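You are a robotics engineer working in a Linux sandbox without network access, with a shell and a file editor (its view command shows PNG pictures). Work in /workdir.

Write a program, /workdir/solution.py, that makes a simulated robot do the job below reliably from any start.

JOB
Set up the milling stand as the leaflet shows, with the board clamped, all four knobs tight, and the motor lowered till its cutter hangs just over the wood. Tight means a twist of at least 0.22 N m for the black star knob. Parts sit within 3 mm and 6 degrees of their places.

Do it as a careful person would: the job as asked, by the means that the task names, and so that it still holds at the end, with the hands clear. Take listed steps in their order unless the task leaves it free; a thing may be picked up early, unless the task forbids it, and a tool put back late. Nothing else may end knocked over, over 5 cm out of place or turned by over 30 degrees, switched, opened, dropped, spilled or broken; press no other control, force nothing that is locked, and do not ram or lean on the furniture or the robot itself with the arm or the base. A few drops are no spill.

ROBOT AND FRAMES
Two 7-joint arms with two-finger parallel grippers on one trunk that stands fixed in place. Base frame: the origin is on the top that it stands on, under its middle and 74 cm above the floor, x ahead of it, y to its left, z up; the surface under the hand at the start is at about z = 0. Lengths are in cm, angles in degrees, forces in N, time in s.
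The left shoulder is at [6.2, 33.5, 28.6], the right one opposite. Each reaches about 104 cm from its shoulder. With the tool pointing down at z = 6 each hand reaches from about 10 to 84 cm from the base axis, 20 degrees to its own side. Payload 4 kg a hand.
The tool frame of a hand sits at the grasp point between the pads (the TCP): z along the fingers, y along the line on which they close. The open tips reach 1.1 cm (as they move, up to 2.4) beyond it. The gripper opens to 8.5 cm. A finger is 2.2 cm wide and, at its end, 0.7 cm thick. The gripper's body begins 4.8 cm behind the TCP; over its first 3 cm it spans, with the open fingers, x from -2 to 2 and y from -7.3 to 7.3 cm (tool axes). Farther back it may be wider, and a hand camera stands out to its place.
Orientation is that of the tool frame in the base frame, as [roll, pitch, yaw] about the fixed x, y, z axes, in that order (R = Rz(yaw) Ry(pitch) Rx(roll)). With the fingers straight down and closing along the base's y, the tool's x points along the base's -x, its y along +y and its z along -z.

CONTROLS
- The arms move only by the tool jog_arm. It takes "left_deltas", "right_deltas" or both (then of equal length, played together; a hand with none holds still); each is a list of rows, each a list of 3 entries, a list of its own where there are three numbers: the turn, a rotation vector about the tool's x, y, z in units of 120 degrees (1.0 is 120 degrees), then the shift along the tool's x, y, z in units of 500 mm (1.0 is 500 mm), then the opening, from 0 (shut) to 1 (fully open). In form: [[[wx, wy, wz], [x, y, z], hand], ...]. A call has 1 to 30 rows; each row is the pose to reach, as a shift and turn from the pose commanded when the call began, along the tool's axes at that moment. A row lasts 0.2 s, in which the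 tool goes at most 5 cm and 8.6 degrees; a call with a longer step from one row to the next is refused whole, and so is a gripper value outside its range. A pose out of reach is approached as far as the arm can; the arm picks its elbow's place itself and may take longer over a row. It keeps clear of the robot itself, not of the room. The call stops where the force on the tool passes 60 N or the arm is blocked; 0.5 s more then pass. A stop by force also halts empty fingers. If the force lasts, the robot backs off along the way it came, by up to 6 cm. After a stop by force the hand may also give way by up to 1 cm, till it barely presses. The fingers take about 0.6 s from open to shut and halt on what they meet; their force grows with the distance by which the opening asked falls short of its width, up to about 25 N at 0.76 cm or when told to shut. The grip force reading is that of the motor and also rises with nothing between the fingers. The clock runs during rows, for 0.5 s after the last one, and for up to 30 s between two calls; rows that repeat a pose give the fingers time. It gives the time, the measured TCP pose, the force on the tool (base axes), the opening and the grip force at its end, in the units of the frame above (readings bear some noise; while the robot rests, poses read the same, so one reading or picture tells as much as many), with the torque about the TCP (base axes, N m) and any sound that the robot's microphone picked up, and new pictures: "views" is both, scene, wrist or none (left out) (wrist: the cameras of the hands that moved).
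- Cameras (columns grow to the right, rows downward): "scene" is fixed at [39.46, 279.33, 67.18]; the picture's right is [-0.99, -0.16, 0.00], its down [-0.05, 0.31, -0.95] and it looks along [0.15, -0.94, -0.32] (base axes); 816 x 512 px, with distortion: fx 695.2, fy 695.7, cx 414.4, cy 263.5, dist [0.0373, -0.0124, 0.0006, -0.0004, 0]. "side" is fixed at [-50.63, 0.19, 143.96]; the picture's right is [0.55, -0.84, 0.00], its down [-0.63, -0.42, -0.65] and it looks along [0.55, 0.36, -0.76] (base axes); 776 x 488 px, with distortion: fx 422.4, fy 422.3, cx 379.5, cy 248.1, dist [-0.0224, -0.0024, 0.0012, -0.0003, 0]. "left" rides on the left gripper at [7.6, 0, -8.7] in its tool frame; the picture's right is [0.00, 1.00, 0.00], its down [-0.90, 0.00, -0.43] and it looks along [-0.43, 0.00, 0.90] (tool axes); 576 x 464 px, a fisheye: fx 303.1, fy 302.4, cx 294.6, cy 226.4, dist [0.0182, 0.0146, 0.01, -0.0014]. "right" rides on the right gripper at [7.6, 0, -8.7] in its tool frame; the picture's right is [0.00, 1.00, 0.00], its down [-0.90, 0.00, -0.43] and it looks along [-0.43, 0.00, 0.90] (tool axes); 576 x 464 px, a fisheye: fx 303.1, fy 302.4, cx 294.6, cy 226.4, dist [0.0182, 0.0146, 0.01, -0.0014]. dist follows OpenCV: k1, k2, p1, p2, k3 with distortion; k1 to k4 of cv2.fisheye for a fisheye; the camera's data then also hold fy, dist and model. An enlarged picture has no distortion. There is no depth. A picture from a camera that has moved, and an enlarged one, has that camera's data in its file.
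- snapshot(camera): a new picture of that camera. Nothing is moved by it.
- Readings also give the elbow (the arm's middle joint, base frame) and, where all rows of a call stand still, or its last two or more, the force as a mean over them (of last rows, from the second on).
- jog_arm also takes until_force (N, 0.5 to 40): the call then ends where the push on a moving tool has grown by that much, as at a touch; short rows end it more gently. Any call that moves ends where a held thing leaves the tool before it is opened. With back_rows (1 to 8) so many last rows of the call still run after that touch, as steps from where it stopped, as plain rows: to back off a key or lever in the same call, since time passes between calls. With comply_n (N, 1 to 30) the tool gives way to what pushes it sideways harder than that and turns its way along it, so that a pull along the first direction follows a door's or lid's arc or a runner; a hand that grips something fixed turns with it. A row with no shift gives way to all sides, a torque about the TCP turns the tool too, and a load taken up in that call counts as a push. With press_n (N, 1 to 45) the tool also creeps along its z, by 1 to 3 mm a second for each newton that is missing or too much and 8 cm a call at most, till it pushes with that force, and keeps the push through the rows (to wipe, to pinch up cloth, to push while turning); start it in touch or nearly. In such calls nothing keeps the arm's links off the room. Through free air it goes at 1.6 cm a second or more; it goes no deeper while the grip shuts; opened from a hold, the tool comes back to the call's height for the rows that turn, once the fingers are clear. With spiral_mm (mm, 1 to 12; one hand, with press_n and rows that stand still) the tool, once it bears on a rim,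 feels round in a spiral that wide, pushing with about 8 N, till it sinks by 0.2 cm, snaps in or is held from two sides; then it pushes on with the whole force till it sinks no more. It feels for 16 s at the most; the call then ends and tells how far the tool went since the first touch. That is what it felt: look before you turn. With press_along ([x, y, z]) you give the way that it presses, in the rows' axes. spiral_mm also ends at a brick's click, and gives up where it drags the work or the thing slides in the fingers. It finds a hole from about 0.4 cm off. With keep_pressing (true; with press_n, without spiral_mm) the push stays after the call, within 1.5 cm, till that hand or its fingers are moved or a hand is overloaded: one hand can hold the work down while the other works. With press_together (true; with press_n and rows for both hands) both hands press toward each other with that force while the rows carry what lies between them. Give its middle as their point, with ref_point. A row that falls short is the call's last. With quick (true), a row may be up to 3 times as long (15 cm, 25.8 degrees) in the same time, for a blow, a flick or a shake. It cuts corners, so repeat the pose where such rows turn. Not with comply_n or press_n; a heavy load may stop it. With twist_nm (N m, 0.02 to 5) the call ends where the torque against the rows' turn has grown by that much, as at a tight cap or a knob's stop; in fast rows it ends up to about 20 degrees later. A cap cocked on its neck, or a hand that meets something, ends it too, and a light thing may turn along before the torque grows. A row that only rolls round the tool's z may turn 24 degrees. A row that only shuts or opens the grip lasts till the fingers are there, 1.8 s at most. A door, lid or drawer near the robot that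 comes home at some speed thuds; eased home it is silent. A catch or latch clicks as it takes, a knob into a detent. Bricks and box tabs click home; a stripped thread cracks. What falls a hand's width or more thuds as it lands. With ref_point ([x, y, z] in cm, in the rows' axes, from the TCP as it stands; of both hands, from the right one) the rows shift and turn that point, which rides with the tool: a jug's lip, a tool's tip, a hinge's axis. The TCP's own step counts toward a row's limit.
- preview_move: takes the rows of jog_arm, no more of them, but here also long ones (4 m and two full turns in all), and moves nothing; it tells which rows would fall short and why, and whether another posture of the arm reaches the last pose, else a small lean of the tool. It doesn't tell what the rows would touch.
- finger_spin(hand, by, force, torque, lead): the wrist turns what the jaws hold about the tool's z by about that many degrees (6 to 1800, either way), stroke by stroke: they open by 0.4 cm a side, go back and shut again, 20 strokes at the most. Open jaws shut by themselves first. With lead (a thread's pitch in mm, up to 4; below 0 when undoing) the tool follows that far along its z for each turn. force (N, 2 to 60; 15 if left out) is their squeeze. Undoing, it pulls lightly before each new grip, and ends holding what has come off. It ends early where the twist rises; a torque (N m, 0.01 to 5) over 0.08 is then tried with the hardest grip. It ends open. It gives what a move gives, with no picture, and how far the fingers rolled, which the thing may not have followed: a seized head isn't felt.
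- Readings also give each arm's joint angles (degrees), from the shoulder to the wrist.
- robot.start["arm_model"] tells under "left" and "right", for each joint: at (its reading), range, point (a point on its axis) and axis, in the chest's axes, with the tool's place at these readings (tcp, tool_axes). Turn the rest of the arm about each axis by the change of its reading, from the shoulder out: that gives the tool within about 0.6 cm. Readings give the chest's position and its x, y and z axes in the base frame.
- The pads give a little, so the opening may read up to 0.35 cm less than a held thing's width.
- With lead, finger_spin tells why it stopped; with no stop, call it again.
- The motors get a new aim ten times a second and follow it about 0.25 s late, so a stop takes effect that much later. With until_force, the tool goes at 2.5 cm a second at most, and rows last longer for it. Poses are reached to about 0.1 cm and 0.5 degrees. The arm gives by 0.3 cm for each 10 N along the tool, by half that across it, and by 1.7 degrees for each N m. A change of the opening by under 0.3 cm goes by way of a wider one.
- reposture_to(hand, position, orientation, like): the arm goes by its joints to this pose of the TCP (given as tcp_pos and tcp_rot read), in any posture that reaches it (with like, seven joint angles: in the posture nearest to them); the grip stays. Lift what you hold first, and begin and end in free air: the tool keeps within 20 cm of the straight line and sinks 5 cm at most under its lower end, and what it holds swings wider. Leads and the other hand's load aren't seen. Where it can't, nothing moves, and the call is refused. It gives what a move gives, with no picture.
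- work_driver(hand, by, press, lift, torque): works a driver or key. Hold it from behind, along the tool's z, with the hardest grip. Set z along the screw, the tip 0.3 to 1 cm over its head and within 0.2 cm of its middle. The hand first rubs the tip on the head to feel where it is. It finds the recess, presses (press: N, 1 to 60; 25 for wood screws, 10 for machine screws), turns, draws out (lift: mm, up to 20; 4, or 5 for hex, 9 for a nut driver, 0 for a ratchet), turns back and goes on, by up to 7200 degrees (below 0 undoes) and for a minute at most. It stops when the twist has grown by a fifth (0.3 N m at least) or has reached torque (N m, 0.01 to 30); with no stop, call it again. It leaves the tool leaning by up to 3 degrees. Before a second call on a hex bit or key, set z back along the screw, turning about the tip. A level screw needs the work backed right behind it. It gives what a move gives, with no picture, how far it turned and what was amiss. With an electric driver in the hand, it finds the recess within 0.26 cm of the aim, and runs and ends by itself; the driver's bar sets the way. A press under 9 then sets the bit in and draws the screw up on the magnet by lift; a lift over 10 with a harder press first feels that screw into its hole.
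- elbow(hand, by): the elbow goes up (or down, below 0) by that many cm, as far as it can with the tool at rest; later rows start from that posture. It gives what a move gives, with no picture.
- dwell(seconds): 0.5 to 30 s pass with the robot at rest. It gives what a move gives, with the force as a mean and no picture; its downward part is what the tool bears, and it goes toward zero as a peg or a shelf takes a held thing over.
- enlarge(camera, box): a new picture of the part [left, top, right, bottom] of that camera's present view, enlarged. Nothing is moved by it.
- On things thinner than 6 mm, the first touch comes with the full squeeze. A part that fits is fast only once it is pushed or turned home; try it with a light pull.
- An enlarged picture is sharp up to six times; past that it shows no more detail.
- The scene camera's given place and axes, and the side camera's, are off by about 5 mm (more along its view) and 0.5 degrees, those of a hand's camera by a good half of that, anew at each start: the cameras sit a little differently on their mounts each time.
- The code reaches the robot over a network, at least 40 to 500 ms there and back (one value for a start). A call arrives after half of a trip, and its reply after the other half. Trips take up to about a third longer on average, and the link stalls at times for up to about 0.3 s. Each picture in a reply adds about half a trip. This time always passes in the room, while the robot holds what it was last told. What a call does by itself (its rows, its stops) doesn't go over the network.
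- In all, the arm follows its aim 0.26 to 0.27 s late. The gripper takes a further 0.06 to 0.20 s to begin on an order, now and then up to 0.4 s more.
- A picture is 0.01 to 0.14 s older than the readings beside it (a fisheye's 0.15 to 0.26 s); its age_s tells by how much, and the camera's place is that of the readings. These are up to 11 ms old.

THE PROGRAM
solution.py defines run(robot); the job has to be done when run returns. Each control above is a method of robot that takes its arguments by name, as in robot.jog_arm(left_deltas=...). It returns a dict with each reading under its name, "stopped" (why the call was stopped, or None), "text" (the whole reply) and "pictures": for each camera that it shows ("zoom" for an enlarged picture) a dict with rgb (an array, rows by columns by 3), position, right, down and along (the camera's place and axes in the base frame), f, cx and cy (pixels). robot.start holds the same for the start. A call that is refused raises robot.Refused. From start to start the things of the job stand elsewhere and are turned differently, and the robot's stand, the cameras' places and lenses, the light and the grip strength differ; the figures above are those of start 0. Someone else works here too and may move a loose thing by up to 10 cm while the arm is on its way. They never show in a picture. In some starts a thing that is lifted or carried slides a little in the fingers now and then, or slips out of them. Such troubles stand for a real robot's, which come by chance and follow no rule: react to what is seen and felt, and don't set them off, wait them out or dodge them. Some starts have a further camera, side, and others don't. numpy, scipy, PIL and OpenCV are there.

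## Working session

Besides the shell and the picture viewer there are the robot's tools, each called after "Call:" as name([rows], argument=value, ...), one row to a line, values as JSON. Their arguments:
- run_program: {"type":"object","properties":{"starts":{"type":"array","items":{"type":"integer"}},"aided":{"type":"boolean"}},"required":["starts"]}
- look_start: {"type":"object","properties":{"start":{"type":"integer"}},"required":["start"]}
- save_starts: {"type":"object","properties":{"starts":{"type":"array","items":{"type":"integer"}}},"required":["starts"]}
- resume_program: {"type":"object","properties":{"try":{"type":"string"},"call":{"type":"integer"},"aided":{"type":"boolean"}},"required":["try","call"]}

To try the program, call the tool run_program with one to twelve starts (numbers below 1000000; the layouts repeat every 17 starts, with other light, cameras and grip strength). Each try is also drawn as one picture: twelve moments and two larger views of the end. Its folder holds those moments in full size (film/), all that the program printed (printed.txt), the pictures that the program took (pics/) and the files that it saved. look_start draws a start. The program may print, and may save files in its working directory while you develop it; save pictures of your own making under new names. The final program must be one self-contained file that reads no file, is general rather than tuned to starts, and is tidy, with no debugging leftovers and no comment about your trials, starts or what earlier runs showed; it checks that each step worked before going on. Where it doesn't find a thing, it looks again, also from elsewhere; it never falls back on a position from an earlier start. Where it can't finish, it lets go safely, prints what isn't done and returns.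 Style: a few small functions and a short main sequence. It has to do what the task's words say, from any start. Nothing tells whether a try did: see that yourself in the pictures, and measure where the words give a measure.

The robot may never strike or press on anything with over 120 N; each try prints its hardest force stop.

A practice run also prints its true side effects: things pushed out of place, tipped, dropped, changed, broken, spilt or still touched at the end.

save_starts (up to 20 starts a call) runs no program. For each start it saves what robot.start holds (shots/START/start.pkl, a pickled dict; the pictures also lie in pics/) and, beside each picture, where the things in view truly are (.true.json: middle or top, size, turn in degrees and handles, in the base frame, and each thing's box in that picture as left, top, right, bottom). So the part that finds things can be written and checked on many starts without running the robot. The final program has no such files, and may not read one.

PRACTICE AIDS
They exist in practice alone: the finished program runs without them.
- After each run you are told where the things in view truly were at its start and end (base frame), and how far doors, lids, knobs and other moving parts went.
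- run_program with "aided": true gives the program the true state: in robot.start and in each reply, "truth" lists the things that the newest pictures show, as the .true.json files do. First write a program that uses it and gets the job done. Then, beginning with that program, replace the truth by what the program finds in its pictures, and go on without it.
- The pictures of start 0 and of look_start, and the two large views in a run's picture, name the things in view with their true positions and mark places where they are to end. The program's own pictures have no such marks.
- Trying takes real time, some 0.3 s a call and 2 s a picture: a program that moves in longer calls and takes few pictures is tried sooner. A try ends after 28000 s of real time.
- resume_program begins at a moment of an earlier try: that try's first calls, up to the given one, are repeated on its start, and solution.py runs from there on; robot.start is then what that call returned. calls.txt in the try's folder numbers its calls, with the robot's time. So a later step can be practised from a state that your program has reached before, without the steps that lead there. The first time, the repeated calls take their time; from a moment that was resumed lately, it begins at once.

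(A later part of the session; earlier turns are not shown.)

Call:
run_program(starts=[13,14,15,16,18,20,21,23,25,26,27,28], aided=true)

```text
start 13: the program ran to its end; ended at 511 s after 203 calls; force stops 0; side effects: none; picture: runs/014_start13/film.png
truly, at the start (base frame, cm): orange stop peg middle [44.5, 45.1, 3.1], turned -81.0 degrees; orange stop peg middle [49.1, 45.8, 3.1], turned -81.0 degrees; orange stop peg middle [43.8, 49.7, 3.1], turned -81.0 degrees; orange stop peg middle [48.4, 50.3, 3.1], turned -81.0 degrees; pale packing board middle [32.8, 57.3, 0.9], turned -96.0 degrees; dark hardwood board middle [14.5, 52.5, 1.0], turned -110.0 degrees; black heel post middle [43.1, 54.2, 4.1], turned -81.0 degrees; blue strap clamp middle [54.3, 61.6, 0.6], turned -17.0 degrees; red depth sleeve middle [11.8, -9.2, 3.9], turned -58.0 degrees; black heel post middle [47.7, 54.9, 4.1], turned -81.0 degrees; blue strap clamp middle [44.4, 64.4, 0.6], turned -30.0 degrees; red depth sleeve middle [27.4, -25.0, 3.9], turned -125.0 degrees; motor bridge middle [40.8, -15.4, 0.8], turned -86.0 degrees; milling motor middle [50.9, -7.3, 9.4], turned -85.0 degrees; black star knob middle [13.5, 2.1, 1.2], turned 99.0 degrees; black star knob middle [20.8, -4.3, 1.2], turned 57.0 degrees
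truly, at the end (base frame, cm): orange stop peg middle [34.2, 25.0, 2.7], turned -114.0 degrees; orange stop peg middle [34.2, 15.0, 2.7], turned -160.0 degrees; orange stop peg middle [26.8, 15.0, 2.7], turned -174.0 degrees; orange stop peg middle [26.7, 25.0, 2.7], turned -167.0 degrees; pale packing board middle [30.4, 20.0, 2.9], turned 90.0 degrees; dark hardwood board middle [30.5, 20.0, 4.8], turned -90.0 degrees; black heel post middle [30.5, 35.8, 3.7], turned -156.0 degrees; blue strap clamp middle [30.5, 6.7, 6.4], turned -90.0 degrees; red depth sleeve middle [11.8, -9.2, 3.9], turned -58.0 degrees; black heel post middle [30.5, 4.2, 3.7], turned -156.0 degrees; blue strap clamp middle [53.1, 60.8, 0.6], turned -31.0 degrees; red depth sleeve middle [27.4, -25.0, 3.9], turned -125.0 degrees; motor bridge middle [40.8, -15.4, 0.8], turned -86.0 degrees; milling motor middle [50.9, -7.3, 9.4], turned -85.0 degrees; black star knob middle [13.5, 2.1, 1.2], turned 99.0 degrees; black star knob middle [20.8, -4.3, 1.2], turned 57.0 degrees
strap clamp: the fingers missed the strap clamp
strap clamp: something is not where it was
strap clamp: no hand can take the strap clamp
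strap clamp: no hand can take the strap clamp
strap clamp: no hand can take the strap clamp
strap clamp: no hand can take the strap clamp
strap clamp: no hand can take the strap clamp
strap clamp: no hand can take the strap clamp
strap clamp: no hand can take the strap clamp
strap clamp: no hand can take the strap clamp
strap clamp: no hand can take the strap clamp
strap clamp: no hand can take the strap clamp
strap clamp: no hand can take the strap clamp
strap clamp: no hand can take the strap clamp
Stopped: the strap clamp cannot be put in. Not done: strap clamp, star knob, star knob, depth sleeve, depth sleeve, motor bridge, star knob, star knob, milling motor
wall 937 cpu 195

start 14: the program ran to its end; ended at 1730 s after 450 calls; force stops 0; side effects: none; picture: runs/014_start14/film.png
truly, at the start (base frame, cm): orange stop peg middle [48.2, 6.0, 3.1], turned -80.0 degrees; orange stop peg middle [52.7, 6.8, 3.1], turned -80.0 degrees; orange stop peg middle [47.4, 10.5, 3.1], turned -80.0 degrees; orange stop peg middle [51.9, 11.3, 3.1], turned -80.0 degrees; pale packing board middle [34.3, 15.2, 0.9], turned -94.0 degrees; dark hardwood board middle [14.2, 2.9, 1.0], turned -90.0 degrees; black heel post middle [46.6, 15.1, 4.1], turned -80.0 degrees; blue strap clamp middle [46.0, 21.6, 0.6], turned 2.0 degrees; red depth sleeve middle [22.4, -60.9, 3.9], turned -60.0 degrees; black heel post middle [51.1, 15.9, 4.1], turned -80.0 degrees; blue strap clamp middle [38.4, 32.2, 0.6], turned 28.0 degrees; red depth sleeve middle [28.2, -72.0, 3.9], turned -115.0 degrees; motor bridge middle [38.2, -57.0, 0.8], turned -90.0 degrees; milling motor middle [47.7, -51.8, 9.4], turned -105.0 degrees; black star knob middle [13.9,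 -43.4, 1.2], turned 74.0 degrees; black star knob middle [17.5, -52.7, 1.2], turned 119.0 degrees
truly, at the end (base frame, cm): orange stop peg middle [34.2, -25.0, 2.7], turned -108.0 degrees; orange stop peg middle [26.7, -15.0, 2.7], turned -146.0 degrees; orange stop peg middle [26.7, -25.0, 2.7], turned -124.0 degrees; orange stop peg middle [34.2, -15.0, 2.7], turned -108.0 degrees; pale packing board middle [30.5, -20.4, 2.9], turned -90.0 degrees; dark hardwood board middle [30.5, -20.0, 4.8], turned -90.0 degrees; black heel post middle [30.5, -35.8, 3.7], turned 180.0 degrees; blue strap clamp middle [30.5, -33.3, 6.4], turned -90.0 degrees; red depth sleeve middle [39.7, -27.7, 5.9], turned 17.0 degrees; black heel post middle [30.5, -4.2, 3.7], turned -118.0 degrees; blue strap clamp middle [30.5, -6.9, 6.4], turned 91.0 degrees; red depth sleeve middle [21.3, -12.3, 5.9], turned 14.0 degrees; motor bridge middle [30.5, -20.0, 10.6], turned -40.0 degrees; milling motor middle [30.5, -20.0, 14.0], turned -45.0 degrees; black star knob middle [39.7, -27.7, 12.7], turned 61.0 degrees; black star knob middle [21.3, -12.3, 12.7], turned -119.0 degrees
hardwood board: the fingers met something
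hardwood board: something is not where it was
hardwood board: the hardwood board does not sit right
wall 2311 cpu 101

start 15: the program ran to its end; ended at 903 s after 301 calls; force stops 0; side effects: none; picture: runs/014_start15/film.png
truly, at the start (base frame, cm): orange stop peg middle [41.6, 23.4, 3.1], turned -93.0 degrees; orange stop peg middle [46.2, 23.2, 3.1], turned -93.0 degrees; orange stop peg middle [41.8, 28.0, 3.1], turned -93.0 degrees; orange stop peg middle [46.4, 27.7, 3.1], turned -93.0 degrees; pale packing board middle [34.0, 35.8, 0.9], turned -83.0 degrees; dark hardwood board middle [25.2, 39.9, 1.0], turned -90.0 degrees; black heel post middle [42.1, 32.6, 4.1], turned -93.0 degrees; blue strap clamp middle [53.3, 42.2, 0.6], turned 11.0 degrees; red depth sleeve middle [27.5, -38.9, 3.9], turned -127.0 degrees; black heel post middle [46.7, 32.3, 4.1], turned -93.0 degrees; blue strap clamp middle [41.7, 50.8, 0.6], turned -3.0 degrees; red depth sleeve middle [14.5, -36.5, 3.9], turned -73.0 degrees; motor bridge middle [41.8, -37.8, 0.8], turned -86.0 degrees; milling motor middle [52.0, -29.3, 9.4], turned -78.0 degrees; black star knob middle [13.6, -24.9, 1.2], turned 64.0 degrees; black star knob middle [21.0, -36.1, 1.2], turned 120.0 degrees
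truly, at the end (base frame, cm): orange stop peg middle [34.2, 5.0, 2.7], turned -91.0 degrees; orange stop peg middle [34.3, -5.0, 2.7], turned -101.0 degrees; orange stop peg middle [26.8, 5.0, 2.7], turned -99.0 degrees; orange stop peg middle [26.8, -5.0, 2.7], turned -104.0 degrees; pale packing board middle [30.6, 0.0, 2.9], turned -90.0 degrees; dark hardwood board middle [30.6, 0.1, 4.8], turned -90.0 degrees; black heel post middle [30.5, 15.8, 3.7], turned -143.0 degrees; blue strap clamp middle [30.5, -13.2, 6.4], turned -90.0 degrees; red depth sleeve middle [27.5, -38.9, 3.9], turned -127.0 degrees; black heel post middle [30.5, -15.8, 3.7], turned -158.0 degrees; blue strap clamp middle [30.5, 13.3, 6.4], turned 90.0 degrees; red depth sleeve middle [14.5, -36.5, 3.9], turned -73.0 degrees; motor bridge middle [41.8, -37.8, 0.8], turned -86.0 degrees; milling motor middle [52.0, -29.3, 9.4], turned -78.0 degrees; black star knob middle [13.6, -24.9, 1.2], turned 64.0 degrees; black star knob middle [21.0, -36.1, 1.2], turned 120.0 degrees
star knob: the star knob slipped out of the fingers
star knob: something is not where it was
star knob: the star knob does not sit right
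star knob: no hand can take the star knob
star knob: no hand can take the star knob
star knob: no hand can take the star knob
star knob: no hand can take the star knob
star knob: no hand can take the star knob
star knob: no hand can take the star knob
star knob: no hand can take the star knob
star knob: no hand can take the star knob
star knob: no hand can take the star knob
star knob: no hand can take the star knob
Stopped: the star knob cannot be put in. Not done: star knob, depth sleeve, depth sleeve, motor bridge, star knob, star knob, milling motor
wall 1396 cpu 180

start 16: the program ran to its end; ended at 1355 s after 375 calls; force stops 0; side effects: none; picture: runs/014_start16/film.png
truly, at the start (base frame, cm): orange stop peg middle [41.8, 47.0, 3.1], turned -89.0 degrees; orange stop peg middle [46.4, 47.0, 3.1], turned -89.0 degrees; orange stop peg middle [41.7, 51.6, 3.1], turned -89.0 degrees; orange stop peg middle [46.3, 51.6, 3.1], turned -89.0 degrees; pale packing board middle [34.2, 54.9, 0.9], turned -93.0 degrees; dark hardwood board middle [18.2, 57.4, 1.0], turned -129.0 degrees; black heel post middle [41.7, 56.2, 4.1], turned -89.0 degrees; blue strap clamp middle [48.9, 62.2, 0.6], turned -6.0 degrees; red depth sleeve middle [29.8, -25.0, 3.9], turned -120.0 degrees; black heel post middle [46.3, 56.2, 4.1], turned -89.0 degrees; blue strap clamp middle [50.6, 70.3, 0.6], turned -16.0 degrees; red depth sleeve middle [25.2, -31.8, 3.9], turned -96.0 degrees; motor bridge middle [39.4, -18.9, 0.8], turned -85.0 degrees; milling motor middle [50.8, -9.1, 9.4], turned -54.0 degrees; black star knob middle [18.1, -6.5, 1.2], turned 70.0 degrees; black star knob middle [11.2, 0.9, 1.2], turned 90.0 degrees
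truly, at the end (base frame, cm): orange stop peg middle [26.7, 25.0, 2.7], turned -124.0 degrees; orange stop peg middle [26.7, 15.0, 2.7], turned -147.0 degrees; orange stop peg middle [34.2, 25.0, 2.7], turned 176.0 degrees; orange stop peg middle [34.2, 15.0, 2.7], turned -157.0 degrees; pale packing board middle [30.4, 20.1, 2.9], turned -90.0 degrees; dark hardwood board middle [30.4, 20.2, 4.8], turned -90.0 degrees; black heel post middle [30.5, 35.8, 3.7], turned -86.0 degrees; blue strap clamp middle [30.4, 33.2, 6.4], turned 90.0 degrees; red depth sleeve middle [21.3, 27.8, 5.9], turned -63.0 degrees; black heel post middle [30.5, 4.2, 3.7], turned 176.0 degrees; blue strap clamp middle [30.4, 6.8, 6.4], turned -90.0 degrees; red depth sleeve middle [39.7, 12.3, 5.9], turned -48.0 degrees; motor bridge middle [30.5, 20.0, 10.6], turned -40.0 degrees; milling motor middle [50.8, -9.1, 9.4], turned -54.0 degrees; black star knob middle [30.5, 32.2, 8.2], turned 76.0 degrees; black star knob middle [21.3, 27.7, 12.7], turned 62.0 degrees
stop peg: something is not where it was
packing board: the fingers met something
star knob: the fingers missed the star knob
star knob: something is not where it was
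star knob: no hand can take the star knob
star knob: no hand can take the star knob
star knob: no hand can take the star knob
star knob: no hand can take the star knob
star knob: no hand can take the star knob
star knob: no hand can take the star knob
star knob: no hand can take the star knob
star knob: no hand can take the star knob
star knob: no hand can take the star knob
star knob: no hand can take the star knob
star knob: no hand can take the star knob
star knob: no hand can take the star knob
star knob: no hand can take the star knob
star knob: no hand can take the star knob
Stopped: the star knob cannot be put in. Not done: star knob, milling motor
wall 1962 cpu 226

start 18: the program ran to its end; ended at 544 s after 221 calls; force stops 0; side effects: none; picture: runs/014_start18/film.png
truly, at the start (base frame, cm): orange stop peg middle [49.2, 45.4, 3.1], turned -92.0 degrees; orange stop peg middle [53.8, 45.2, 3.1], turned -92.0 degrees; orange stop peg middle [49.3, 50.0, 3.1], turned -92.0 degrees; orange stop peg middle [53.9, 49.8, 3.1], turned -92.0 degrees; pale packing board middle [32.8, 53.2, 0.9], turned -93.0 degrees; dark hardwood board middle [15.4, 55.0, 1.0], turned -108.0 degrees; black heel post middle [49.4, 54.6, 4.1], turned -92.0 degrees; blue strap clamp middle [52.1, 61.8, 0.6], turned -12.0 degrees; red depth sleeve middle [24.1, -21.3, 3.9], turned -119.0 degrees; black heel post middle [54.0, 54.4, 4.1], turned -92.0 degrees; blue strap clamp middle [38.8, 72.3, 0.6], turned 6.0 degrees; red depth sleeve middle [32.6, -21.7, 3.9], turned -75.0 degrees; motor bridge middle [41.9, -19.5, 0.8], turned -90.0 degrees; milling motor middle [54.5, -8.5, 9.4], turned -118.0 degrees; black star knob middle [17.0, -5.6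, 1.2], turned 97.0 degrees; black star knob middle [23.9, -8.1, 1.2], turned 90.0 degrees
truly, at the end (base frame, cm): orange stop peg middle [34.3, 25.0, 2.7], turned 133.0 degrees; orange stop peg middle [26.8, 25.0, 2.7], turned 157.0 degrees; orange stop peg middle [26.7, 15.0, 2.7], turned 175.0 degrees; orange stop peg middle [34.3, 15.0, 2.7], turned -155.0 degrees; pale packing board middle [30.4, 19.8, 2.9], turned 90.0 degrees; dark hardwood board middle [30.7, 20.0, 4.8], turned -90.0 degrees; black heel post middle [30.5, 35.8, 3.7], turned -66.0 degrees; blue strap clamp middle [52.1, 61.8, 0.6], turned -12.0 degrees; red depth sleeve middle [24.1, -21.3, 3.9], turned -119.0 degrees; black heel post middle [30.5, 4.2, 3.7], turned -158.0 degrees; blue strap clamp middle [30.5, 6.8, 6.4], turned -90.0 degrees; red depth sleeve middle [32.6, -21.7, 3.9], turned -75.0 degrees; motor bridge middle [41.9, -19.5, 0.8], turned -90.0 degrees; milling motor middle [54.5, -8.5, 9.4], turned -118.0 degrees; black star knob middle [17.0, -5.6, 1.2], turned 97.0 degrees; black star knob middle [23.9, -8.1, 1.2], turned 90.0 degrees
hardwood board: the fingers met something
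hardwood board: something is not where it was
strap clamp: something is not where it was
strap clamp: no hand can take the strap clamp
strap clamp: no hand can take the strap clamp
strap clamp: no hand can take the strap clamp
strap clamp: no hand can take the strap clamp
strap clamp: no hand can take the strap clamp
strap clamp: no hand can take the strap clamp
strap clamp: no hand can take the strap clamp
strap clamp: no hand can take the strap clamp
strap clamp: no hand can take the strap clamp
strap clamp: no hand can take the strap clamp
strap clamp: no hand can take the strap clamp
strap clamp: no hand can take the strap clamp
strap clamp: no hand can take the strap clamp
Stopped: the strap clamp cannot be put in. Not done: strap clamp, star knob, star knob, depth sleeve, depth sleeve, motor bridge, star knob, star knob, milling motor
wall 1048 cpu 224

start 20: the program ran to its end; ended at 1566 s after 375 calls; force stops 0; side effects: none; picture: runs/014_start20/film.png
truly, at the start (base frame, cm): orange stop peg middle [43.0, 5.2, 3.1], turned -88.0 degrees; orange stop peg middle [47.6, 5.3, 3.1], turned -88.0 degrees; orange stop peg middle [42.9, 9.8, 3.1], turned -88.0 degrees; orange stop peg middle [47.5, 9.9, 3.1], turned -88.0 degrees; pale packing board middle [32.3, 13.7, 0.9], turned -91.0 degrees; dark hardwood board middle [18.2, 4.2, 1.0], turned -118.0 degrees; black heel post middle [42.8, 14.4, 4.1], turned -88.0 degrees; blue strap clamp middle [56.6, 15.3, 0.6], turned -8.0 degrees; red depth sleeve middle [14.6, -54.6, 3.9], turned -84.0 degrees; black heel post middle [47.4, 14.5, 4.1], turned -88.0 degrees; blue strap clamp middle [52.9, 23.6, 0.6], turned 20.0 degrees; red depth sleeve middle [14.9, -60.9, 3.9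], turned -61.0 degrees; motor bridge middle [39.0, -57.0, 0.8], turned -92.0 degrees; milling motor middle [48.9, -51.7, 9.4], turned -106.0 degrees; black star knob middle [16.6, -45.7, 1.2], turned 120.0 degrees; black star knob middle [23.3, -55.5, 1.2], turned 118.0 degrees
truly, at the end (base frame, cm): orange stop peg middle [26.8, -15.0, 2.7], turned -116.0 degrees; orange stop peg middle [34.2, -25.0, 2.7], turned -117.0 degrees; orange stop peg middle [34.2, -15.0, 2.7], turned -51.0 degrees; orange stop peg middle [26.8, -25.0, 2.7], turned -129.0 degrees; pale packing board middle [30.5, -20.1, 2.9], turned -90.0 degrees; dark hardwood board middle [30.5, -20.0, 4.8], turned -90.0 degrees; black heel post middle [30.5, -35.8, 3.7], turned 179.0 degrees; blue strap clamp middle [30.5, -33.1, 6.4], turned -92.0 degrees; red depth sleeve middle [39.7, -27.7, 5.9], turned 8.0 degrees; black heel post middle [30.5, -4.2, 3.7], turned -121.0 degrees; blue strap clamp middle [30.4, -6.9, 6.4], turned 90.0 degrees; red depth sleeve middle [21.3, -12.3, 5.9], turned 63.0 degrees; motor bridge middle [30.5, -20.0, 10.6], turned -40.0 degrees; milling motor middle [30.4, -20.0, 14.0], turned -51.0 degrees; black star knob middle [39.7, -27.7, 12.7], turned -62.0 degrees; black star knob middle [30.5, -7.8, 8.2], turned -163.0 degrees
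stop peg: something is not where it was
wall 2156 cpu 90

start 21: the program ran to its end; ended at 228 s after 73 calls; force stops 0; side effects: none; picture: runs/014_start21/film.png
truly, at the start (base frame, cm): orange stop peg middle [45.7, 15.5, 3.1], turned -95.0 degrees; orange stop peg middle [50.3, 15.1, 3.1], turned -95.0 degrees; orange stop peg middle [46.0, 20.1, 3.1], turned -95.0 degrees; orange stop peg middle [50.6, 19.7, 3.1], turned -95.0 degrees; pale packing board middle [32.3, 24.7, 0.9], turned -88.0 degrees; dark hardwood board middle [15.1, 16.0, 1.0], turned -95.0 degrees; black heel post middle [46.4, 24.7, 4.1], turned -95.0 degrees; blue strap clamp middle [45.1, 30.6, 0.6], turned 4.0 degrees; red depth sleeve middle [33.0, -49.2, 3.9], turned -86.0 degrees; black heel post middle [51.0, 24.3, 4.1], turned -95.0 degrees; blue strap clamp middle [52.2, 38.0, 0.6], turned 31.0 degrees; red depth sleeve middle [22.7, -58.2, 3.9], turned -83.0 degrees; motor bridge middle [41.4, -48.1, 0.8], turned -89.0 degrees; milling motor middle [52.4, -39.9, 9.4], turned -96.0 degrees; black star knob middle [13.4, -24.2, 1.2], turned 58.0 degrees; black star knob middle [15.9, -40.7, 1.2], turned 114.0 degrees
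truly, at the end (base frame, cm): orange stop peg middle [45.7, 15.6, 3.1], turned -94.0 degrees; orange stop peg middle [29.9, -13.4, 2.9], turned 137.0 degrees; orange stop peg middle [46.1, 20.1, 3.1], turned -94.0 degrees; orange stop peg middle [34.2, -15.0, 2.7], turned -115.0 degrees; pale packing board middle [32.3, 24.7, 0.9], turned -88.0 degrees; dark hardwood board middle [15.1, 16.0, 1.0], turned -95.0 degrees; black heel post middle [46.4, 24.7, 4.1], turned -94.0 degrees; blue strap clamp middle [45.1, 30.6, 0.6], turned 4.0 degrees; red depth sleeve middle [33.0, -49.2, 3.9], turned -86.0 degrees; black heel post middle [51.0, 24.4, 4.1], turned -94.0 degrees; blue strap clamp middle [52.2, 38.0, 0.6], turned 31.0 degrees; red depth sleeve middle [22.7, -58.2, 3.9], turned -83.0 degrees; motor bridge middle [41.4, -48.1, 0.8], turned -89.0 degrees; milling motor middle [52.4, -39.9, 9.4], turned -96.0 degrees; black star knob middle [13.4, -24.2, 1.2], turned 58.0 degrees; black star knob middle [15.9, -40.7, 1.2], turned 114.0 degrees
stop peg: the stop peg slipped out of the fingers
stop peg: no hand can take the stop peg
stop peg: no hand can take the stop peg
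stop peg: no hand can take the stop peg
stop peg: no hand can take the stop peg
stop peg: no hand can take the stop peg
stop peg: no hand can take the stop peg
stop peg: no hand can take the stop peg
stop peg: no hand can take the stop peg
stop peg: no hand can take the stop peg
stop peg: no hand can take the stop peg
stop peg: no hand can take the stop peg
stop peg: no hand can take the stop peg
stop peg: no hand can take the stop peg
Stopped: the stop peg cannot be put in. Not done: stop peg, stop peg, stop peg, packing board, hardwood board, heel post, heel post, strap clamp, strap clamp, star knob, star knob, depth sleeve, depth sleeve, motor bridge, star knob, star knob, milling motor
wall 521 cpu 145

start 23: the program ran to its end; ended at 350 s after 58 calls; force stops 0; side effects: none; picture: runs/014_start23/film.png
truly, at the start (base frame, cm): orange stop peg middle [43.5, 6.7, 3.1], turned -96.0 degrees; orange stop peg middle [48.1, 6.2, 3.1], turned -96.0 degrees; orange stop peg middle [44.0, 11.3, 3.1], turned -96.0 degrees; orange stop peg middle [48.5, 10.8, 3.1], turned -96.0 degrees; pale packing board middle [33.5, 12.9, 0.9], turned -93.0 degrees; dark hardwood board middle [13.4, 8.5, 1.0], turned -115.0 degrees; black heel post middle [44.4, 15.8, 4.1], turned -96.0 degrees; blue strap clamp middle [57.1, 11.6, 0.6], turned -22.0 degrees; red depth sleeve middle [27.1, -60.9, 3.9], turned -125.0 degrees; black heel post middle [49.0, 15.4, 4.1], turned -96.0 degrees; blue strap clamp middle [47.8, 31.2, 0.6], turned -28.0 degrees; red depth sleeve middle [31.9, -70.4, 3.9], turned -76.0 degrees; motor bridge middle [39.0, -57.7, 0.8], turned -90.0 degrees; milling motor middle [49.1, -50.6, 9.4], turned -81.0 degrees; black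 star knob middle [19.5, -43.0, 1.2], turned 93.0 degrees; black star knob middle [16.5, -52.3, 1.2], turned 105.0 degrees
truly, at the end (base frame, cm): orange stop peg middle [43.5, 6.7, 3.1], turned -96.0 degrees; orange stop peg middle [48.1, 6.2, 3.1], turned -96.0 degrees; orange stop peg middle [44.0, 11.3, 3.1], turned -96.0 degrees; orange stop peg middle [48.5, 10.8, 3.1], turned -96.0 degrees; pale packing board middle [33.5, 12.9, 0.9], turned -93.0 degrees; dark hardwood board middle [13.4, 8.5, 1.0], turned -115.0 degrees; black heel post middle [44.4, 15.8, 4.1], turned -96.0 degrees; blue strap clamp middle [57.1, 11.6, 0.6], turned -22.0 degrees; red depth sleeve middle [27.1, -60.9, 3.9], turned -125.0 degrees; black heel post middle [49.0, 15.4, 4.1], turned -96.0 degrees; blue strap clamp middle [47.8, 31.2, 0.6], turned -28.0 degrees; red depth sleeve middle [31.9, -70.4, 3.9], turned -76.0 degrees; motor bridge middle [39.0, -57.7, 0.8], turned -90.0 degrees; milling motor middle [49.1, -50.6, 9.4], turned -81.0 degrees; black star knob middle [19.5, -43.0, 1.2], turned 93.0 degrees; black star knob middle [16.5, -52.3, 1.2], turned 105.0 degrees
Stopped: the motor block is not to be seen. Not done: stop peg, stop peg, stop peg, stop peg, packing board, hardwood board, heel post, heel post, strap clamp, strap clamp, star knob, star knob, depth sleeve, depth sleeve, motor bridge, star knob, star knob, milling motor
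wall 659 cpu 175

start 25: the program ran to its end; ended at 1548 s after 382 calls; force stops 0; side effects: none; picture: runs/014_start25/film.png
truly, at the start (base frame, cm): orange stop peg middle [44.4, 46.0, 3.1], turned -88.0 degrees; orange stop peg middle [48.9, 46.2, 3.1], turned -88.0 degrees; orange stop peg middle [44.2, 50.6, 3.1], turned -88.0 degrees; orange stop peg middle [48.8, 50.8, 3.1], turned -88.0 degrees; pale packing board middle [32.5, 53.0, 0.9], turned -92.0 degrees; dark hardwood board middle [12.0, 51.2, 1.0], turned -80.0 degrees; black heel post middle [44.1, 55.2, 4.1], turned -88.0 degrees; blue strap clamp middle [58.0, 56.7, 0.6], turned -7.0 degrees; red depth sleeve middle [11.1, -9.9, 3.9], turned -86.0 degrees; black heel post middle [48.7, 55.4, 4.1], turned -88.0 degrees; blue strap clamp middle [58.9, 62.1, 0.6], turned 9.0 degrees; red depth sleeve middle [15.2, -29.8, 3.9], turned -83.0 degrees; motor bridge middle [40.3, -17.0, 0.8], turned -91.0 degrees; milling motor middle [50.9, -11.5, 9.4], turned -73.0 degrees; black star knob middle [12.8, -3.8, 1.2], turned 54.0 degrees; black star knob middle [18.5, -15.6, 1.2], turned 59.0 degrees
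truly, at the end (base frame, cm): orange stop peg middle [26.7, 25.0, 2.7], turned -124.0 degrees; orange stop peg middle [26.7, 15.0, 2.7], turned -146.0 degrees; orange stop peg middle [34.2, 25.0, 2.7], turned -146.0 degrees; orange stop peg middle [34.2, 15.0, 2.7], turned -171.0 degrees; pale packing board middle [30.4, 19.6, 2.9], turned 90.0 degrees; dark hardwood board middle [30.4, 19.9, 4.8], turned -90.0 degrees; black heel post middle [30.5, 35.8, 3.7], turned -75.0 degrees; blue strap clamp middle [30.5, 6.7, 6.4], turned -90.0 degrees; red depth sleeve middle [21.3, 27.7, 5.9], turned -83.0 degrees; black heel post middle [30.5, 4.2, 3.7], turned -161.0 degrees; blue strap clamp middle [30.5, 33.3, 6.4], turned 90.0 degrees; red depth sleeve middle [39.7, 12.2, 5.9], turned -133.0 degrees; motor bridge middle [30.5, 20.0, 10.6], turned -40.0 degrees; milling motor middle [30.4, 20.0, 14.0], turned -43.0 degrees; black star knob middle [39.7, 12.3, 12.7], turned -129.0 degrees; black star knob middle [30.5, 7.8, 8.2], turned 17.0 degrees
hardwood board: the hardwood board does not sit right
wall 2117 cpu 109

start 26: the program ran to its end; ended at 1520 s after 363 calls; force stops 0; side effects: none; picture: runs/014_start26/film.png
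truly, at the start (base frame, cm): orange stop peg middle [41.7, 43.7, 3.1], turned -89.0 degrees; orange stop peg middle [46.3, 43.8, 3.1], turned -89.0 degrees; orange stop peg middle [41.6, 48.3, 3.1], turned -89.0 degrees; orange stop peg middle [46.2, 48.4, 3.1], turned -89.0 degrees; pale packing board middle [33.0, 55.3, 0.9], turned -93.0 degrees; dark hardwood board middle [15.5, 49.5, 1.0], turned -109.0 degrees; black heel post middle [41.5, 52.9, 4.1], turned -89.0 degrees; blue strap clamp middle [46.7, 61.3, 0.6], turned 28.0 degrees; red depth sleeve middle [10.3, -8.0, 3.9], turned -82.0 degrees; black heel post middle [46.1, 53.0, 4.1], turned -89.0 degrees; blue strap clamp middle [39.8, 72.5, 0.6], turned -1.0 degrees; red depth sleeve middle [15.6, -25.6, 3.9], turned -120.0 degrees; motor bridge middle [40.8, -19.9, 0.8], turned -94.0 degrees; milling motor middle [50.6, -11.1, 9.4], turned -93.0 degrees; black star knob middle [16.0, -0.6, 1.2], turned 101.0 degrees; black star knob middle [18.1, -11.4, 1.2], turned 123.0 degrees
truly, at the end (base frame, cm): orange stop peg middle [26.8, 25.0, 2.7], turned -114.0 degrees; orange stop peg middle [26.7, 15.0, 2.7], turned -147.0 degrees; orange stop peg middle [34.2, 25.0, 2.7], turned -150.0 degrees; orange stop peg middle [34.2, 15.0, 2.7], turned -165.0 degrees; pale packing board middle [30.6, 20.0, 2.9], turned 90.0 degrees; dark hardwood board middle [30.4, 20.0, 4.8], turned -90.0 degrees; black heel post middle [30.5, 35.8, 3.7], turned -71.0 degrees; blue strap clamp middle [30.5, 6.7, 6.4], turned -90.0 degrees; red depth sleeve middle [21.3, 27.7, 5.9], turned -88.0 degrees; black heel post middle [30.5, 4.2, 3.7], turned -155.0 degrees; blue strap clamp middle [30.5, 33.2, 6.4],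 turned 90.0 degrees; red depth sleeve middle [39.7, 12.3, 5.9], turned 166.0 degrees; motor bridge middle [30.5, 20.0, 10.6], turned -40.0 degrees; milling motor middle [30.4, 19.9, 14.0], turned -68.0 degrees; black star knob middle [39.7, 12.3, 12.7], turned 120.0 degrees; black star knob middle [30.5, 32.2, 8.2], turned 108.0 degrees
depth sleeve: the hand fell short
wall 1995 cpu 90

start 27: the program ran to its end; ended at 1623 s after 405 calls; force stops 0; side effects: none; picture: runs/014_start27/film.png
truly, at the start (base frame, cm): orange stop peg middle [40.9, 13.2, 3.1], turned -96.0 degrees; orange stop peg middle [45.5, 12.7, 3.1], turned -96.0 degrees; orange stop peg middle [41.4, 17.7, 3.1], turned -96.0 degrees; orange stop peg middle [46.0, 17.3, 3.1], turned -96.0 degrees; pale packing board middle [33.4, 25.6, 0.9], turned -87.0 degrees; dark hardwood board middle [15.8, 13.5, 1.0], turned -114.0 degrees; black heel post middle [41.9, 22.3, 4.1], turned -96.0 degrees; blue strap clamp middle [44.3, 30.1, 0.6], turned 3.0 degrees; red depth sleeve middle [16.4, -42.3, 3.9], turned -84.0 degrees; black heel post middle [46.4, 21.8, 4.1], turned -96.0 degrees; blue strap clamp middle [39.3, 42.5, 0.6], turned 7.0 degrees; red depth sleeve middle [14.3, -52.3, 3.9], turned -103.0 degrees; motor bridge middle [38.2, -47.0, 0.8], turned -90.0 degrees; milling motor middle [48.4, -41.5, 9.4], turned -56.0 degrees; black star knob middle [20.1, -33.8, 1.2], turned 92.0 degrees; black star knob middle [24.5, -43.0, 1.2], turned 119.0 degrees
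truly, at the end (base frame, cm): orange stop peg middle [34.2, -5.0, 2.7], turned -110.0 degrees; orange stop peg middle [34.2, -15.0, 2.7], turned -119.0 degrees; orange stop peg middle [26.8, -5.0, 2.7], turned -104.0 degrees; orange stop peg middle [26.8, -15.0, 2.7], turned -111.0 degrees; pale packing board middle [30.6, -10.0, 2.9], turned -90.0 degrees; dark hardwood board middle [30.6, -10.0, 4.8], turned -90.0 degrees; black heel post middle [30.5, 5.8, 3.7], turned -117.0 degrees; blue strap clamp middle [30.5, -23.2, 6.4], turned -91.0 degrees; red depth sleeve middle [39.7, -17.7, 5.9], turned -17.0 degrees; black heel post middle [30.5, -25.8, 3.7], turned -154.0 degrees; blue strap clamp middle [30.5, 3.2, 6.4], turned 91.0 degrees; red depth sleeve middle [21.3, -2.3, 5.9], turned 29.0 degrees; motor bridge middle [30.5, -10.0, 10.6], turned -40.0 degrees; milling motor middle [30.5, -10.0, 14.0], turned 3.0 degrees; black star knob middle [30.5, 2.2, 8.2], turned 12.0 degrees; black star knob middle [39.7, -17.7, 12.7], turned 60.0 degrees
star knob: it found no way there; nothing moved
depth sleeve: the hand fell short
depth sleeve: the hand fell short
wall 2278 cpu 90

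start 28: the program ran to its end; ended at 466 s after 211 calls; force stops 0; side effects: none; picture: runs/014_start28/film.png
truly, at the start (base frame, cm): orange stop peg middle [43.6, 26.3, 3.1], turned -96.0 degrees; orange stop peg middle [48.2, 25.9, 3.1], turned -96.0 degrees; orange stop peg middle [44.0, 30.9, 3.1], turned -96.0 degrees; orange stop peg middle [48.6, 30.4, 3.1], turned -96.0 degrees; pale packing board middle [34.0, 34.7, 0.9], turned -98.0 degrees; dark hardwood board middle [21.1, 34.9, 1.0], turned -71.0 degrees; black heel post middle [44.5, 35.5, 4.1], turned -96.0 degrees; blue strap clamp middle [46.3, 41.8, 0.6], turned -15.0 degrees; red depth sleeve middle [18.4, -38.2, 3.9], turned -113.0 degrees; black heel post middle [49.1, 35.0, 4.1], turned -96.0 degrees; blue strap clamp middle [33.7, 51.4, 0.6], turned 32.0 degrees; red depth sleeve middle [19.6, -44.6, 3.9], turned -56.0 degrees; motor bridge middle [38.2, -37.0, 0.8], turned -90.0 degrees; milling motor middle [47.7, -28.0, 9.4], turned -106.0 degrees; black star knob middle [17.4, -24.6, 1.2], turned 114.0 degrees; black star knob middle [25.6, -30.3, 1.2], turned 82.0 degrees
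truly, at the end (base frame, cm): orange stop peg middle [34.2, 5.0, 2.7], turned -91.0 degrees; orange stop peg middle [26.7, -5.0, 2.7], turned -146.0 degrees; orange stop peg middle [26.7, 5.0, 2.7], turned 172.0 degrees; orange stop peg middle [34.2, -5.0, 2.7], turned 169.0 degrees; pale packing board middle [30.4, -0.1, 2.9], turned 90.0 degrees; dark hardwood board middle [30.3, -0.1, 4.8], turned -90.0 degrees; black heel post middle [30.5, 15.8, 3.7], turned -144.0 degrees; blue strap clamp middle [30.5, -13.3, 6.4], turned -90.0 degrees; red depth sleeve middle [18.4, -38.2, 3.9], turned -113.0 degrees; black heel post middle [30.5, -15.8, 3.7], turned -161.0 degrees; blue strap clamp middle [33.7, 51.7, 0.6], turned 32.0 degrees; red depth sleeve middle [19.6, -44.6, 3.9], turned -56.0 degrees; motor bridge middle [38.2, -37.0, 0.8], turned -90.0 degrees; milling motor middle [47.7, -28.0, 9.4], turned -106.0 degrees; black star knob middle [17.4, -24.6, 1.2], turned 114.0 degrees; black star knob middle [25.6, -30.3, 1.2], turned 82.0 degrees
strap clamp: the strap clamp slipped out of the fingers
strap clamp: no hand can take the strap clamp
strap clamp: no hand can take the strap clamp
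strap clamp: no hand can take the strap clamp
strap clamp: no hand can take the strap clamp
strap clamp: no hand can take the strap clamp
strap clamp: no hand can take the strap clamp
strap clamp: no hand can take the strap clamp
strap clamp: no hand can take the strap clamp
strap clamp: no hand can take the strap clamp
strap clamp: no hand can take the strap clamp
strap clamp: no hand can take the strap clamp
strap clamp: no hand can take the strap clamp
strap clamp: no hand can take the strap clamp
Stopped: the strap clamp cannot be put in. Not done: strap clamp, star knob, star knob, depth sleeve, depth sleeve, motor bridge, star knob, star knob, milling motor
wall 919 cpu 179
```

```bash
cd /workdir/dev; python3 steps.py ../runs/014_start{13,14,15,16,18} | sed 's/\( !! no hand can take the [a-z]* [a-z]*\)\+/ !!NOHAND/' | cut -c1-300
```

```text
##### ../runs/014_start13
 [93s]
stop peg: L0 <0 0 0/0 0 0 e 0 0 0 t0> <0 0 1/0 -1 0 e 0 0 0 t0> [63s]
stop peg: L0 <0 0 -1/0 0 0 e -1 -1 -1 t0> <0 0 0/0 -1 0 e 0 0 1 t0> [33s]
stop peg: L0 <0 0 0/0 0 0 e -1 0 -1 t0> <0 0 0/0 -1 0 e -1 0 0 t0> [31s]
stop peg: L15 <0 0 0/0 0 0 e 0 1 0 t0> <0 0 1/0 -1 0 e 0 0 0 t0> [30s]
pack boar: L0 <0 0 -1/0 0 0 e 0 1 0 t0> <-1 0 -1/-2 0 0 e 0 0 0 t0> [37s]
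hard boar: L15 <0 0 0/0 0 0 e 0 0 0 t0> <0 0 -1/-1 0 0 e 0 1 0 t0> [35s]
heel post: L0 <0 0 -1/0 0 0 e -1 0 0 t0> <0 0 0/0 0 0 e 0 1 0 t0> [38s]
heel post: L0 <0 0 0/0 0 0 e -1 -1 0 t0> <0 0 0/0 0 0 e -1 0 0 t1> [36s]
stra clam: L0 <1 -1 -1/0 0 0 e -2 0 0 t0> <0 -1 -2/0 -1 0 e 0 3 0 t0> [36s]
stra clam: L0 !! fingers missed the strap clamp L0 !!ething is not where it was !!hand can take the strap clamp !!hand can take the strap clamp !!hand can take the strap clamp !!hand can take the strap clamp !!hand can take the strap clamp !!hand can take the strap clamp !!hand can take the strap cl
##### ../runs/014_start14
 [106s]
stop peg: L0 <0 0 0/0 0 0 e 0 0 0 t0> <0 0 0/0 0 0 e 0 0 0 t0> [60s]
stop peg: L0 <0 0 2/0 0 0 e 1 -1 0 t1> <0 0 3/1 -1 0 e 0 -1 -1 t1> [30s]
stop peg: L0 <0 0 0/-1 0 0 e 0 0 0 t1> <0 0 0/-1 0 0 e 1 0 1 t1> [31s]
stop peg: L0 <0 0 1/0 0 0 e 1 0 0 t0> <0 0 1/0 -1 0 e 0 -1 0 t0> [32s]
pack boar: L0 <0 -1 -1/0 0 0 e 0 0 0 t0> <0 0 -2/-1 0 0 e 0 0 0 t0> [33s]
hard boar: L0 !! fingers met something R0 !!ething is not where it was L15 <0 3 -2/-1 0 0 e 0 2 0 t0> <0 -2 0/-1 1 0 e 0 1 1 t0> !! hardwood board does not sit right L0 <0 0 -1/2 0 0 e 0 0 0 t0> <0 0 -1/2 0 0 e 0 0 0 t0> [119s]
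heel post: R0 <0 0 0/0 1 0 e -1 -1 0 t0> <0 0 -1/0 1 0 e 0 0 0 t0> SP[0 1 -14] [47s]
heel post: L0 <0 0 -1/0 1 0 e -1 0 0 t0> <0 0 -1/0 1 0 e 0 0 0 t0> [34s]
stra clam: R0 <1 -1 -2/0 -1 -1 e -2 0 0 t0> <0 -2 -2/0 -1 0 e 0 3 1 t0> SP[0 3 -23] [50s]
stra clam: L0 <0 0 0/0 0 0 e 1 0 0 t0> <0 0 0/0 0 0 e 0 1 0 t0> [39s]
star knob: R0 <0 -1 0/0 -3 1 e  tNone> <-1 -1 -1/1 3 0 e  tNone> SP[0 1 0] spin spin spin [232s]
star knob: R15>stage <0 0 0/0 4 0 e  tNone> <0 -2 0/0 3 0 e  tNone> L0 <0 0 -1/1 -1 3 e  tNone> <0 1 -1/0 2 0 e  tNone> spin spin spin [262s]
dept slee: R0 <-1 0 -1/0 0 0 e 0 0 0 t0> <0 -1 0/0 -1 0 e 0 0 0 t1> [44s]
dept slee: R0 <-1 0 -1/0 0 0 e 0 0 0 t0> <0 -1 0/1 -1 0 e 1 0 0 t0> [36s]
moto brid: R15 <0 1 -1/0 0 0 e 0 1 0 t0> <0 -1 -1/0 0 0 e -1 1 0 t0> [35s]
star knob: R15>stage <0 0 0/-1 2 1 e 0 -1 0 t0> <-1 -2 0/0 3 0 e 0 1 0 t1> L0 <0 0 0/1 1 1 e 0 -1 0 t1> <0 1 0/0 4 -1 e 1 -2 0 t1> spin spin spin [249s]
star knob: R30>stage <0 0 0/0 1 0 e 0 0 0 t1> <0 -2 0/-1 1 1 e 0 0 1 t1> R0 <1 0 -2/2 3 0 e 0 0 0 t2> <-1 0 -2/0 2 0 e -1 0 0 t2> spin spin spin [250s]
mill moto: R0 <0 0 0/1 0 -1 e 0 0 0 t0> <0 0 0/0 0 -1 e 0 0 0 t0> [41s]
##### ../runs/014_start15
 [98s]
stop peg: L0 <0 0 1/-1 0 0 e -1 0 0 t0> <1 1 0/0 -1 0 e 0 0 0 t0> [55s]
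stop peg: L0 <1 1 2/-1 0 0 e 0 0 0 t1> <1 1 1/-1 -2 0 e 0 0 0 t1> [27s]
stop peg: L0 <0 1 0/-2 0 0 e 0 0 0 t1> <0 0 0/-1 0 0 e 0 0 0 t1> [26s]
stop peg: L0 <0 1 0/-1 0 0 e -1 0 0 t1> <1 1 0/-1 -1 0 e 0 1 0 t1> [25s]
pack boar: L0 <1 0 -1/0 0 0 e 0 1 0 t0> <1 0 -2/-2 0 0 e 0 1 0 t0> [31s]
hard boar: R15 <0 0 -2/-1 0 0 e 0 1 1 t0> <0 0 -1/-1 0 0 e 0 0 0 t0> [41s]
heel post: L0 <0 0 0/-1 0 0 e 1 0 0 t0> <1 1 1/-2 0 0 e 0 0 1 t0> SP[0 0 -12] [38s]
heel post: L0 <0 0 0/0 0 0 e -1 0 0 t0> <1 1 1/0 0 0 e -1 0 -1 t0> SP[0 0 -12] [32s]
stra clam: L0 <1 0 -1/0 0 0 e -2 0 0 t0> <1 0 -1/0 -1 0 e 0 2 0 t0> SP[-1 1 0] [39s]
stra clam: L0 <1 1 -1/0 0 0 e -1 0 0 t0> <0 0 -2/0 0 0 e 0 -2 0 t0> [34s]
star knob: R0 <0 0 -1/2 -1 2 e  tNone> <-1 0 -3/0 2 0 e  tNone> spin spin spin [214s]
star knob: L0 <0 0 -1/1 -1 0 e  tNone> !! star knob slipped out of the fingers L6>stage <1 0 0/0 0 -1 e  tNone> <-2 0 -2/0 5 1 e  tNone> L0 !!ething is not where it was L5 <-1 0 -3/0 6 -1 e  tNone> <-1 0 -1/0 4 0 e  tNone> spin spin spin spin spin spin !! star knob does not sit right !!hand can take
##### ../runs/014_start16
 [89s]
stop peg: L0 <0 0 1/-1 0 0 e -1 0 0 t1> <0 0 1/-1 0 0 e -1 0 1 t1> [54s]
stop peg: L0 <0 0 0/0 0 0 e -1 0 -1 t1> <0 0 0/1 0 0 e -1 1 -1 t1> [28s]
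stop peg: L0 !!ething is not where it was L0 <0 0 0/-1 0 0 e 0 0 -1 t0> <0 0 2/0 -1 0 e 0 0 0 t0> [32s]
stop peg: L15 <0 0 0/0 0 0 e -1 0 0 t0> <0 0 0/0 0 0 e 0 0 0 t0> [26s]
pack boar: L15 !! fingers met something L15 <0 0 -1/0 0 0 e 0 0 0 t0> <-1 0 0/0 -1 0 e 0 1 0 t1> [48s]
hard boar: L0 <0 1 0/-1 0 0 e 0 0 0 t0> <-1 0 -1/-2 0 0 e 0 0 0 t0> [34s]
heel post: L0 <0 0 0/-1 0 0 e 0 0 1 t0> <1 0 4/-3 1 0 e 0 0 0 t0> [35s]
heel post: L0 <0 0 0/0 1 0 e 0 0 0 t0> <-1 0 0/0 0 0 e 0 0 0 t0> [30s]
stra clam: L0 <0 0 -2/0 0 0 e -1 0 1 t0> <-1 0 -1/0 0 0 e 0 1 0 t0> [34s]
stra clam: L0 <0 0 -1/0 0 0 e -2 0 0 t0> <0 1 -1/0 0 0 e 0 -2 0 t0> SP[0 -1 -23] [38s]
star knob: L0 !! fingers missed the star knob L0 !!ething is not where it was L0>stage <0 0 -2/-1 0 2 e  tNone> <0 1 -2/0 2 1 e  tNone> L0 <0 0 -1/-2 1 -1 e  tNone> <-1 0 -1/1 2 0 e  tNone> spin spin spin [285s]
star knob: L0 <0 0 -1/0 -2 -3 e -1 1 1 t0> <-1 0 -2/0 2 0 e -1 0 1 t0> spin spin spin [212s]
dept slee: R0 <0 0 -1/0 0 0 e 0 0 0 t0> <0 0 0/0 0 1 e 0 -1 0 t0> [40s]
dept slee: L0 <-1 0 0/0 0 0 e 0 0 1 t1> <0 0 0/1 -1 0 e 0 0 0 t1> [45s]
moto brid: L0 <0 0 0/0 0 0 e 0 1 0 t0> <0 0 0/0 0 0 e -1 1 0 t0> [32s]
star knob: R15>stage <-1 0 -2/0 1 0 e -1 0 0 t0> <-2 0 -2/0 2 0 e 0 0 0 t0> R0 <0 -1 0/-1 3 0 e 1 1 0 t0> <0 -1 0/0 4 -1 e 0 1 0 t0> spin spin spin [255s]
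star knob: !!hand can take the star knob !!hand can take the star knob !!hand can take the star knob !!hand can take the star knob !!hand can take the star knob !!hand can take the star knob !!hand can take the star knob !!hand can take the star knob !!hand can take the star knob !!hand can take the
##### ../runs/014_start18
 [120s]
stop peg: L0 <0 0 0/0 0 0 e -1 -1 0 t1> <0 0 0/1 0 0 e 0 0 0 t0> [60s]
stop peg: L0 <0 0 0/-1 -1 0 e 1 0 0 t1> <0 1 0/-1 -1 0 e 0 0 0 t1> [33s]
stop peg: L0 <0 0 0/0 -1 0 e 0 0 0 t1> <0 0 -1/1 -1 0 e 0 0 0 t1> [37s]
stop peg: L15 <0 0 0/0 0 0 e 0 0 0 t1> <0 0 0/0 0 0 e 0 -1 0 t1> [34s]
pack boar: L0 <0 0 -1/0 0 0 e 0 -1 0 t0> <1 -2 -1/0 0 0 e 0 1 0 t0> [35s]
hard boar: L15 !! fingers met something L0 !!ething is not where it was L15 <0 0 -1/-1 0 0 e 0 0 0 t0> <0 0 -1/-1 0 0 e 0 -1 0 t0> [63s]
heel post: L0 <0 0 0/0 0 0 e 1 0 0 t0> <0 1 0/0 0 0 e 0 -1 0 t0> [39s]
heel post: L15 <0 0 0/0 1 0 e 0 0 0 t0> <0 0 -1/0 0 0 e 0 -1 1 t0> SP[-1 1 -12] [35s]
stra clam: L0 <0 0 -1/0 0 0 e -1 0 0 t0> <0 0 -1/0 0 0 e 1 0 0 t0> [32s]
stra clam: L0 !!ething is not where it was !!hand can take the strap clamp !!hand can take the strap clamp !!hand can take the strap clamp !!hand can take the strap clamp !!hand can take the strap clamp !!hand can take the strap clamp !!hand can take the strap clamp !!hand can take the strap clamp !
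```

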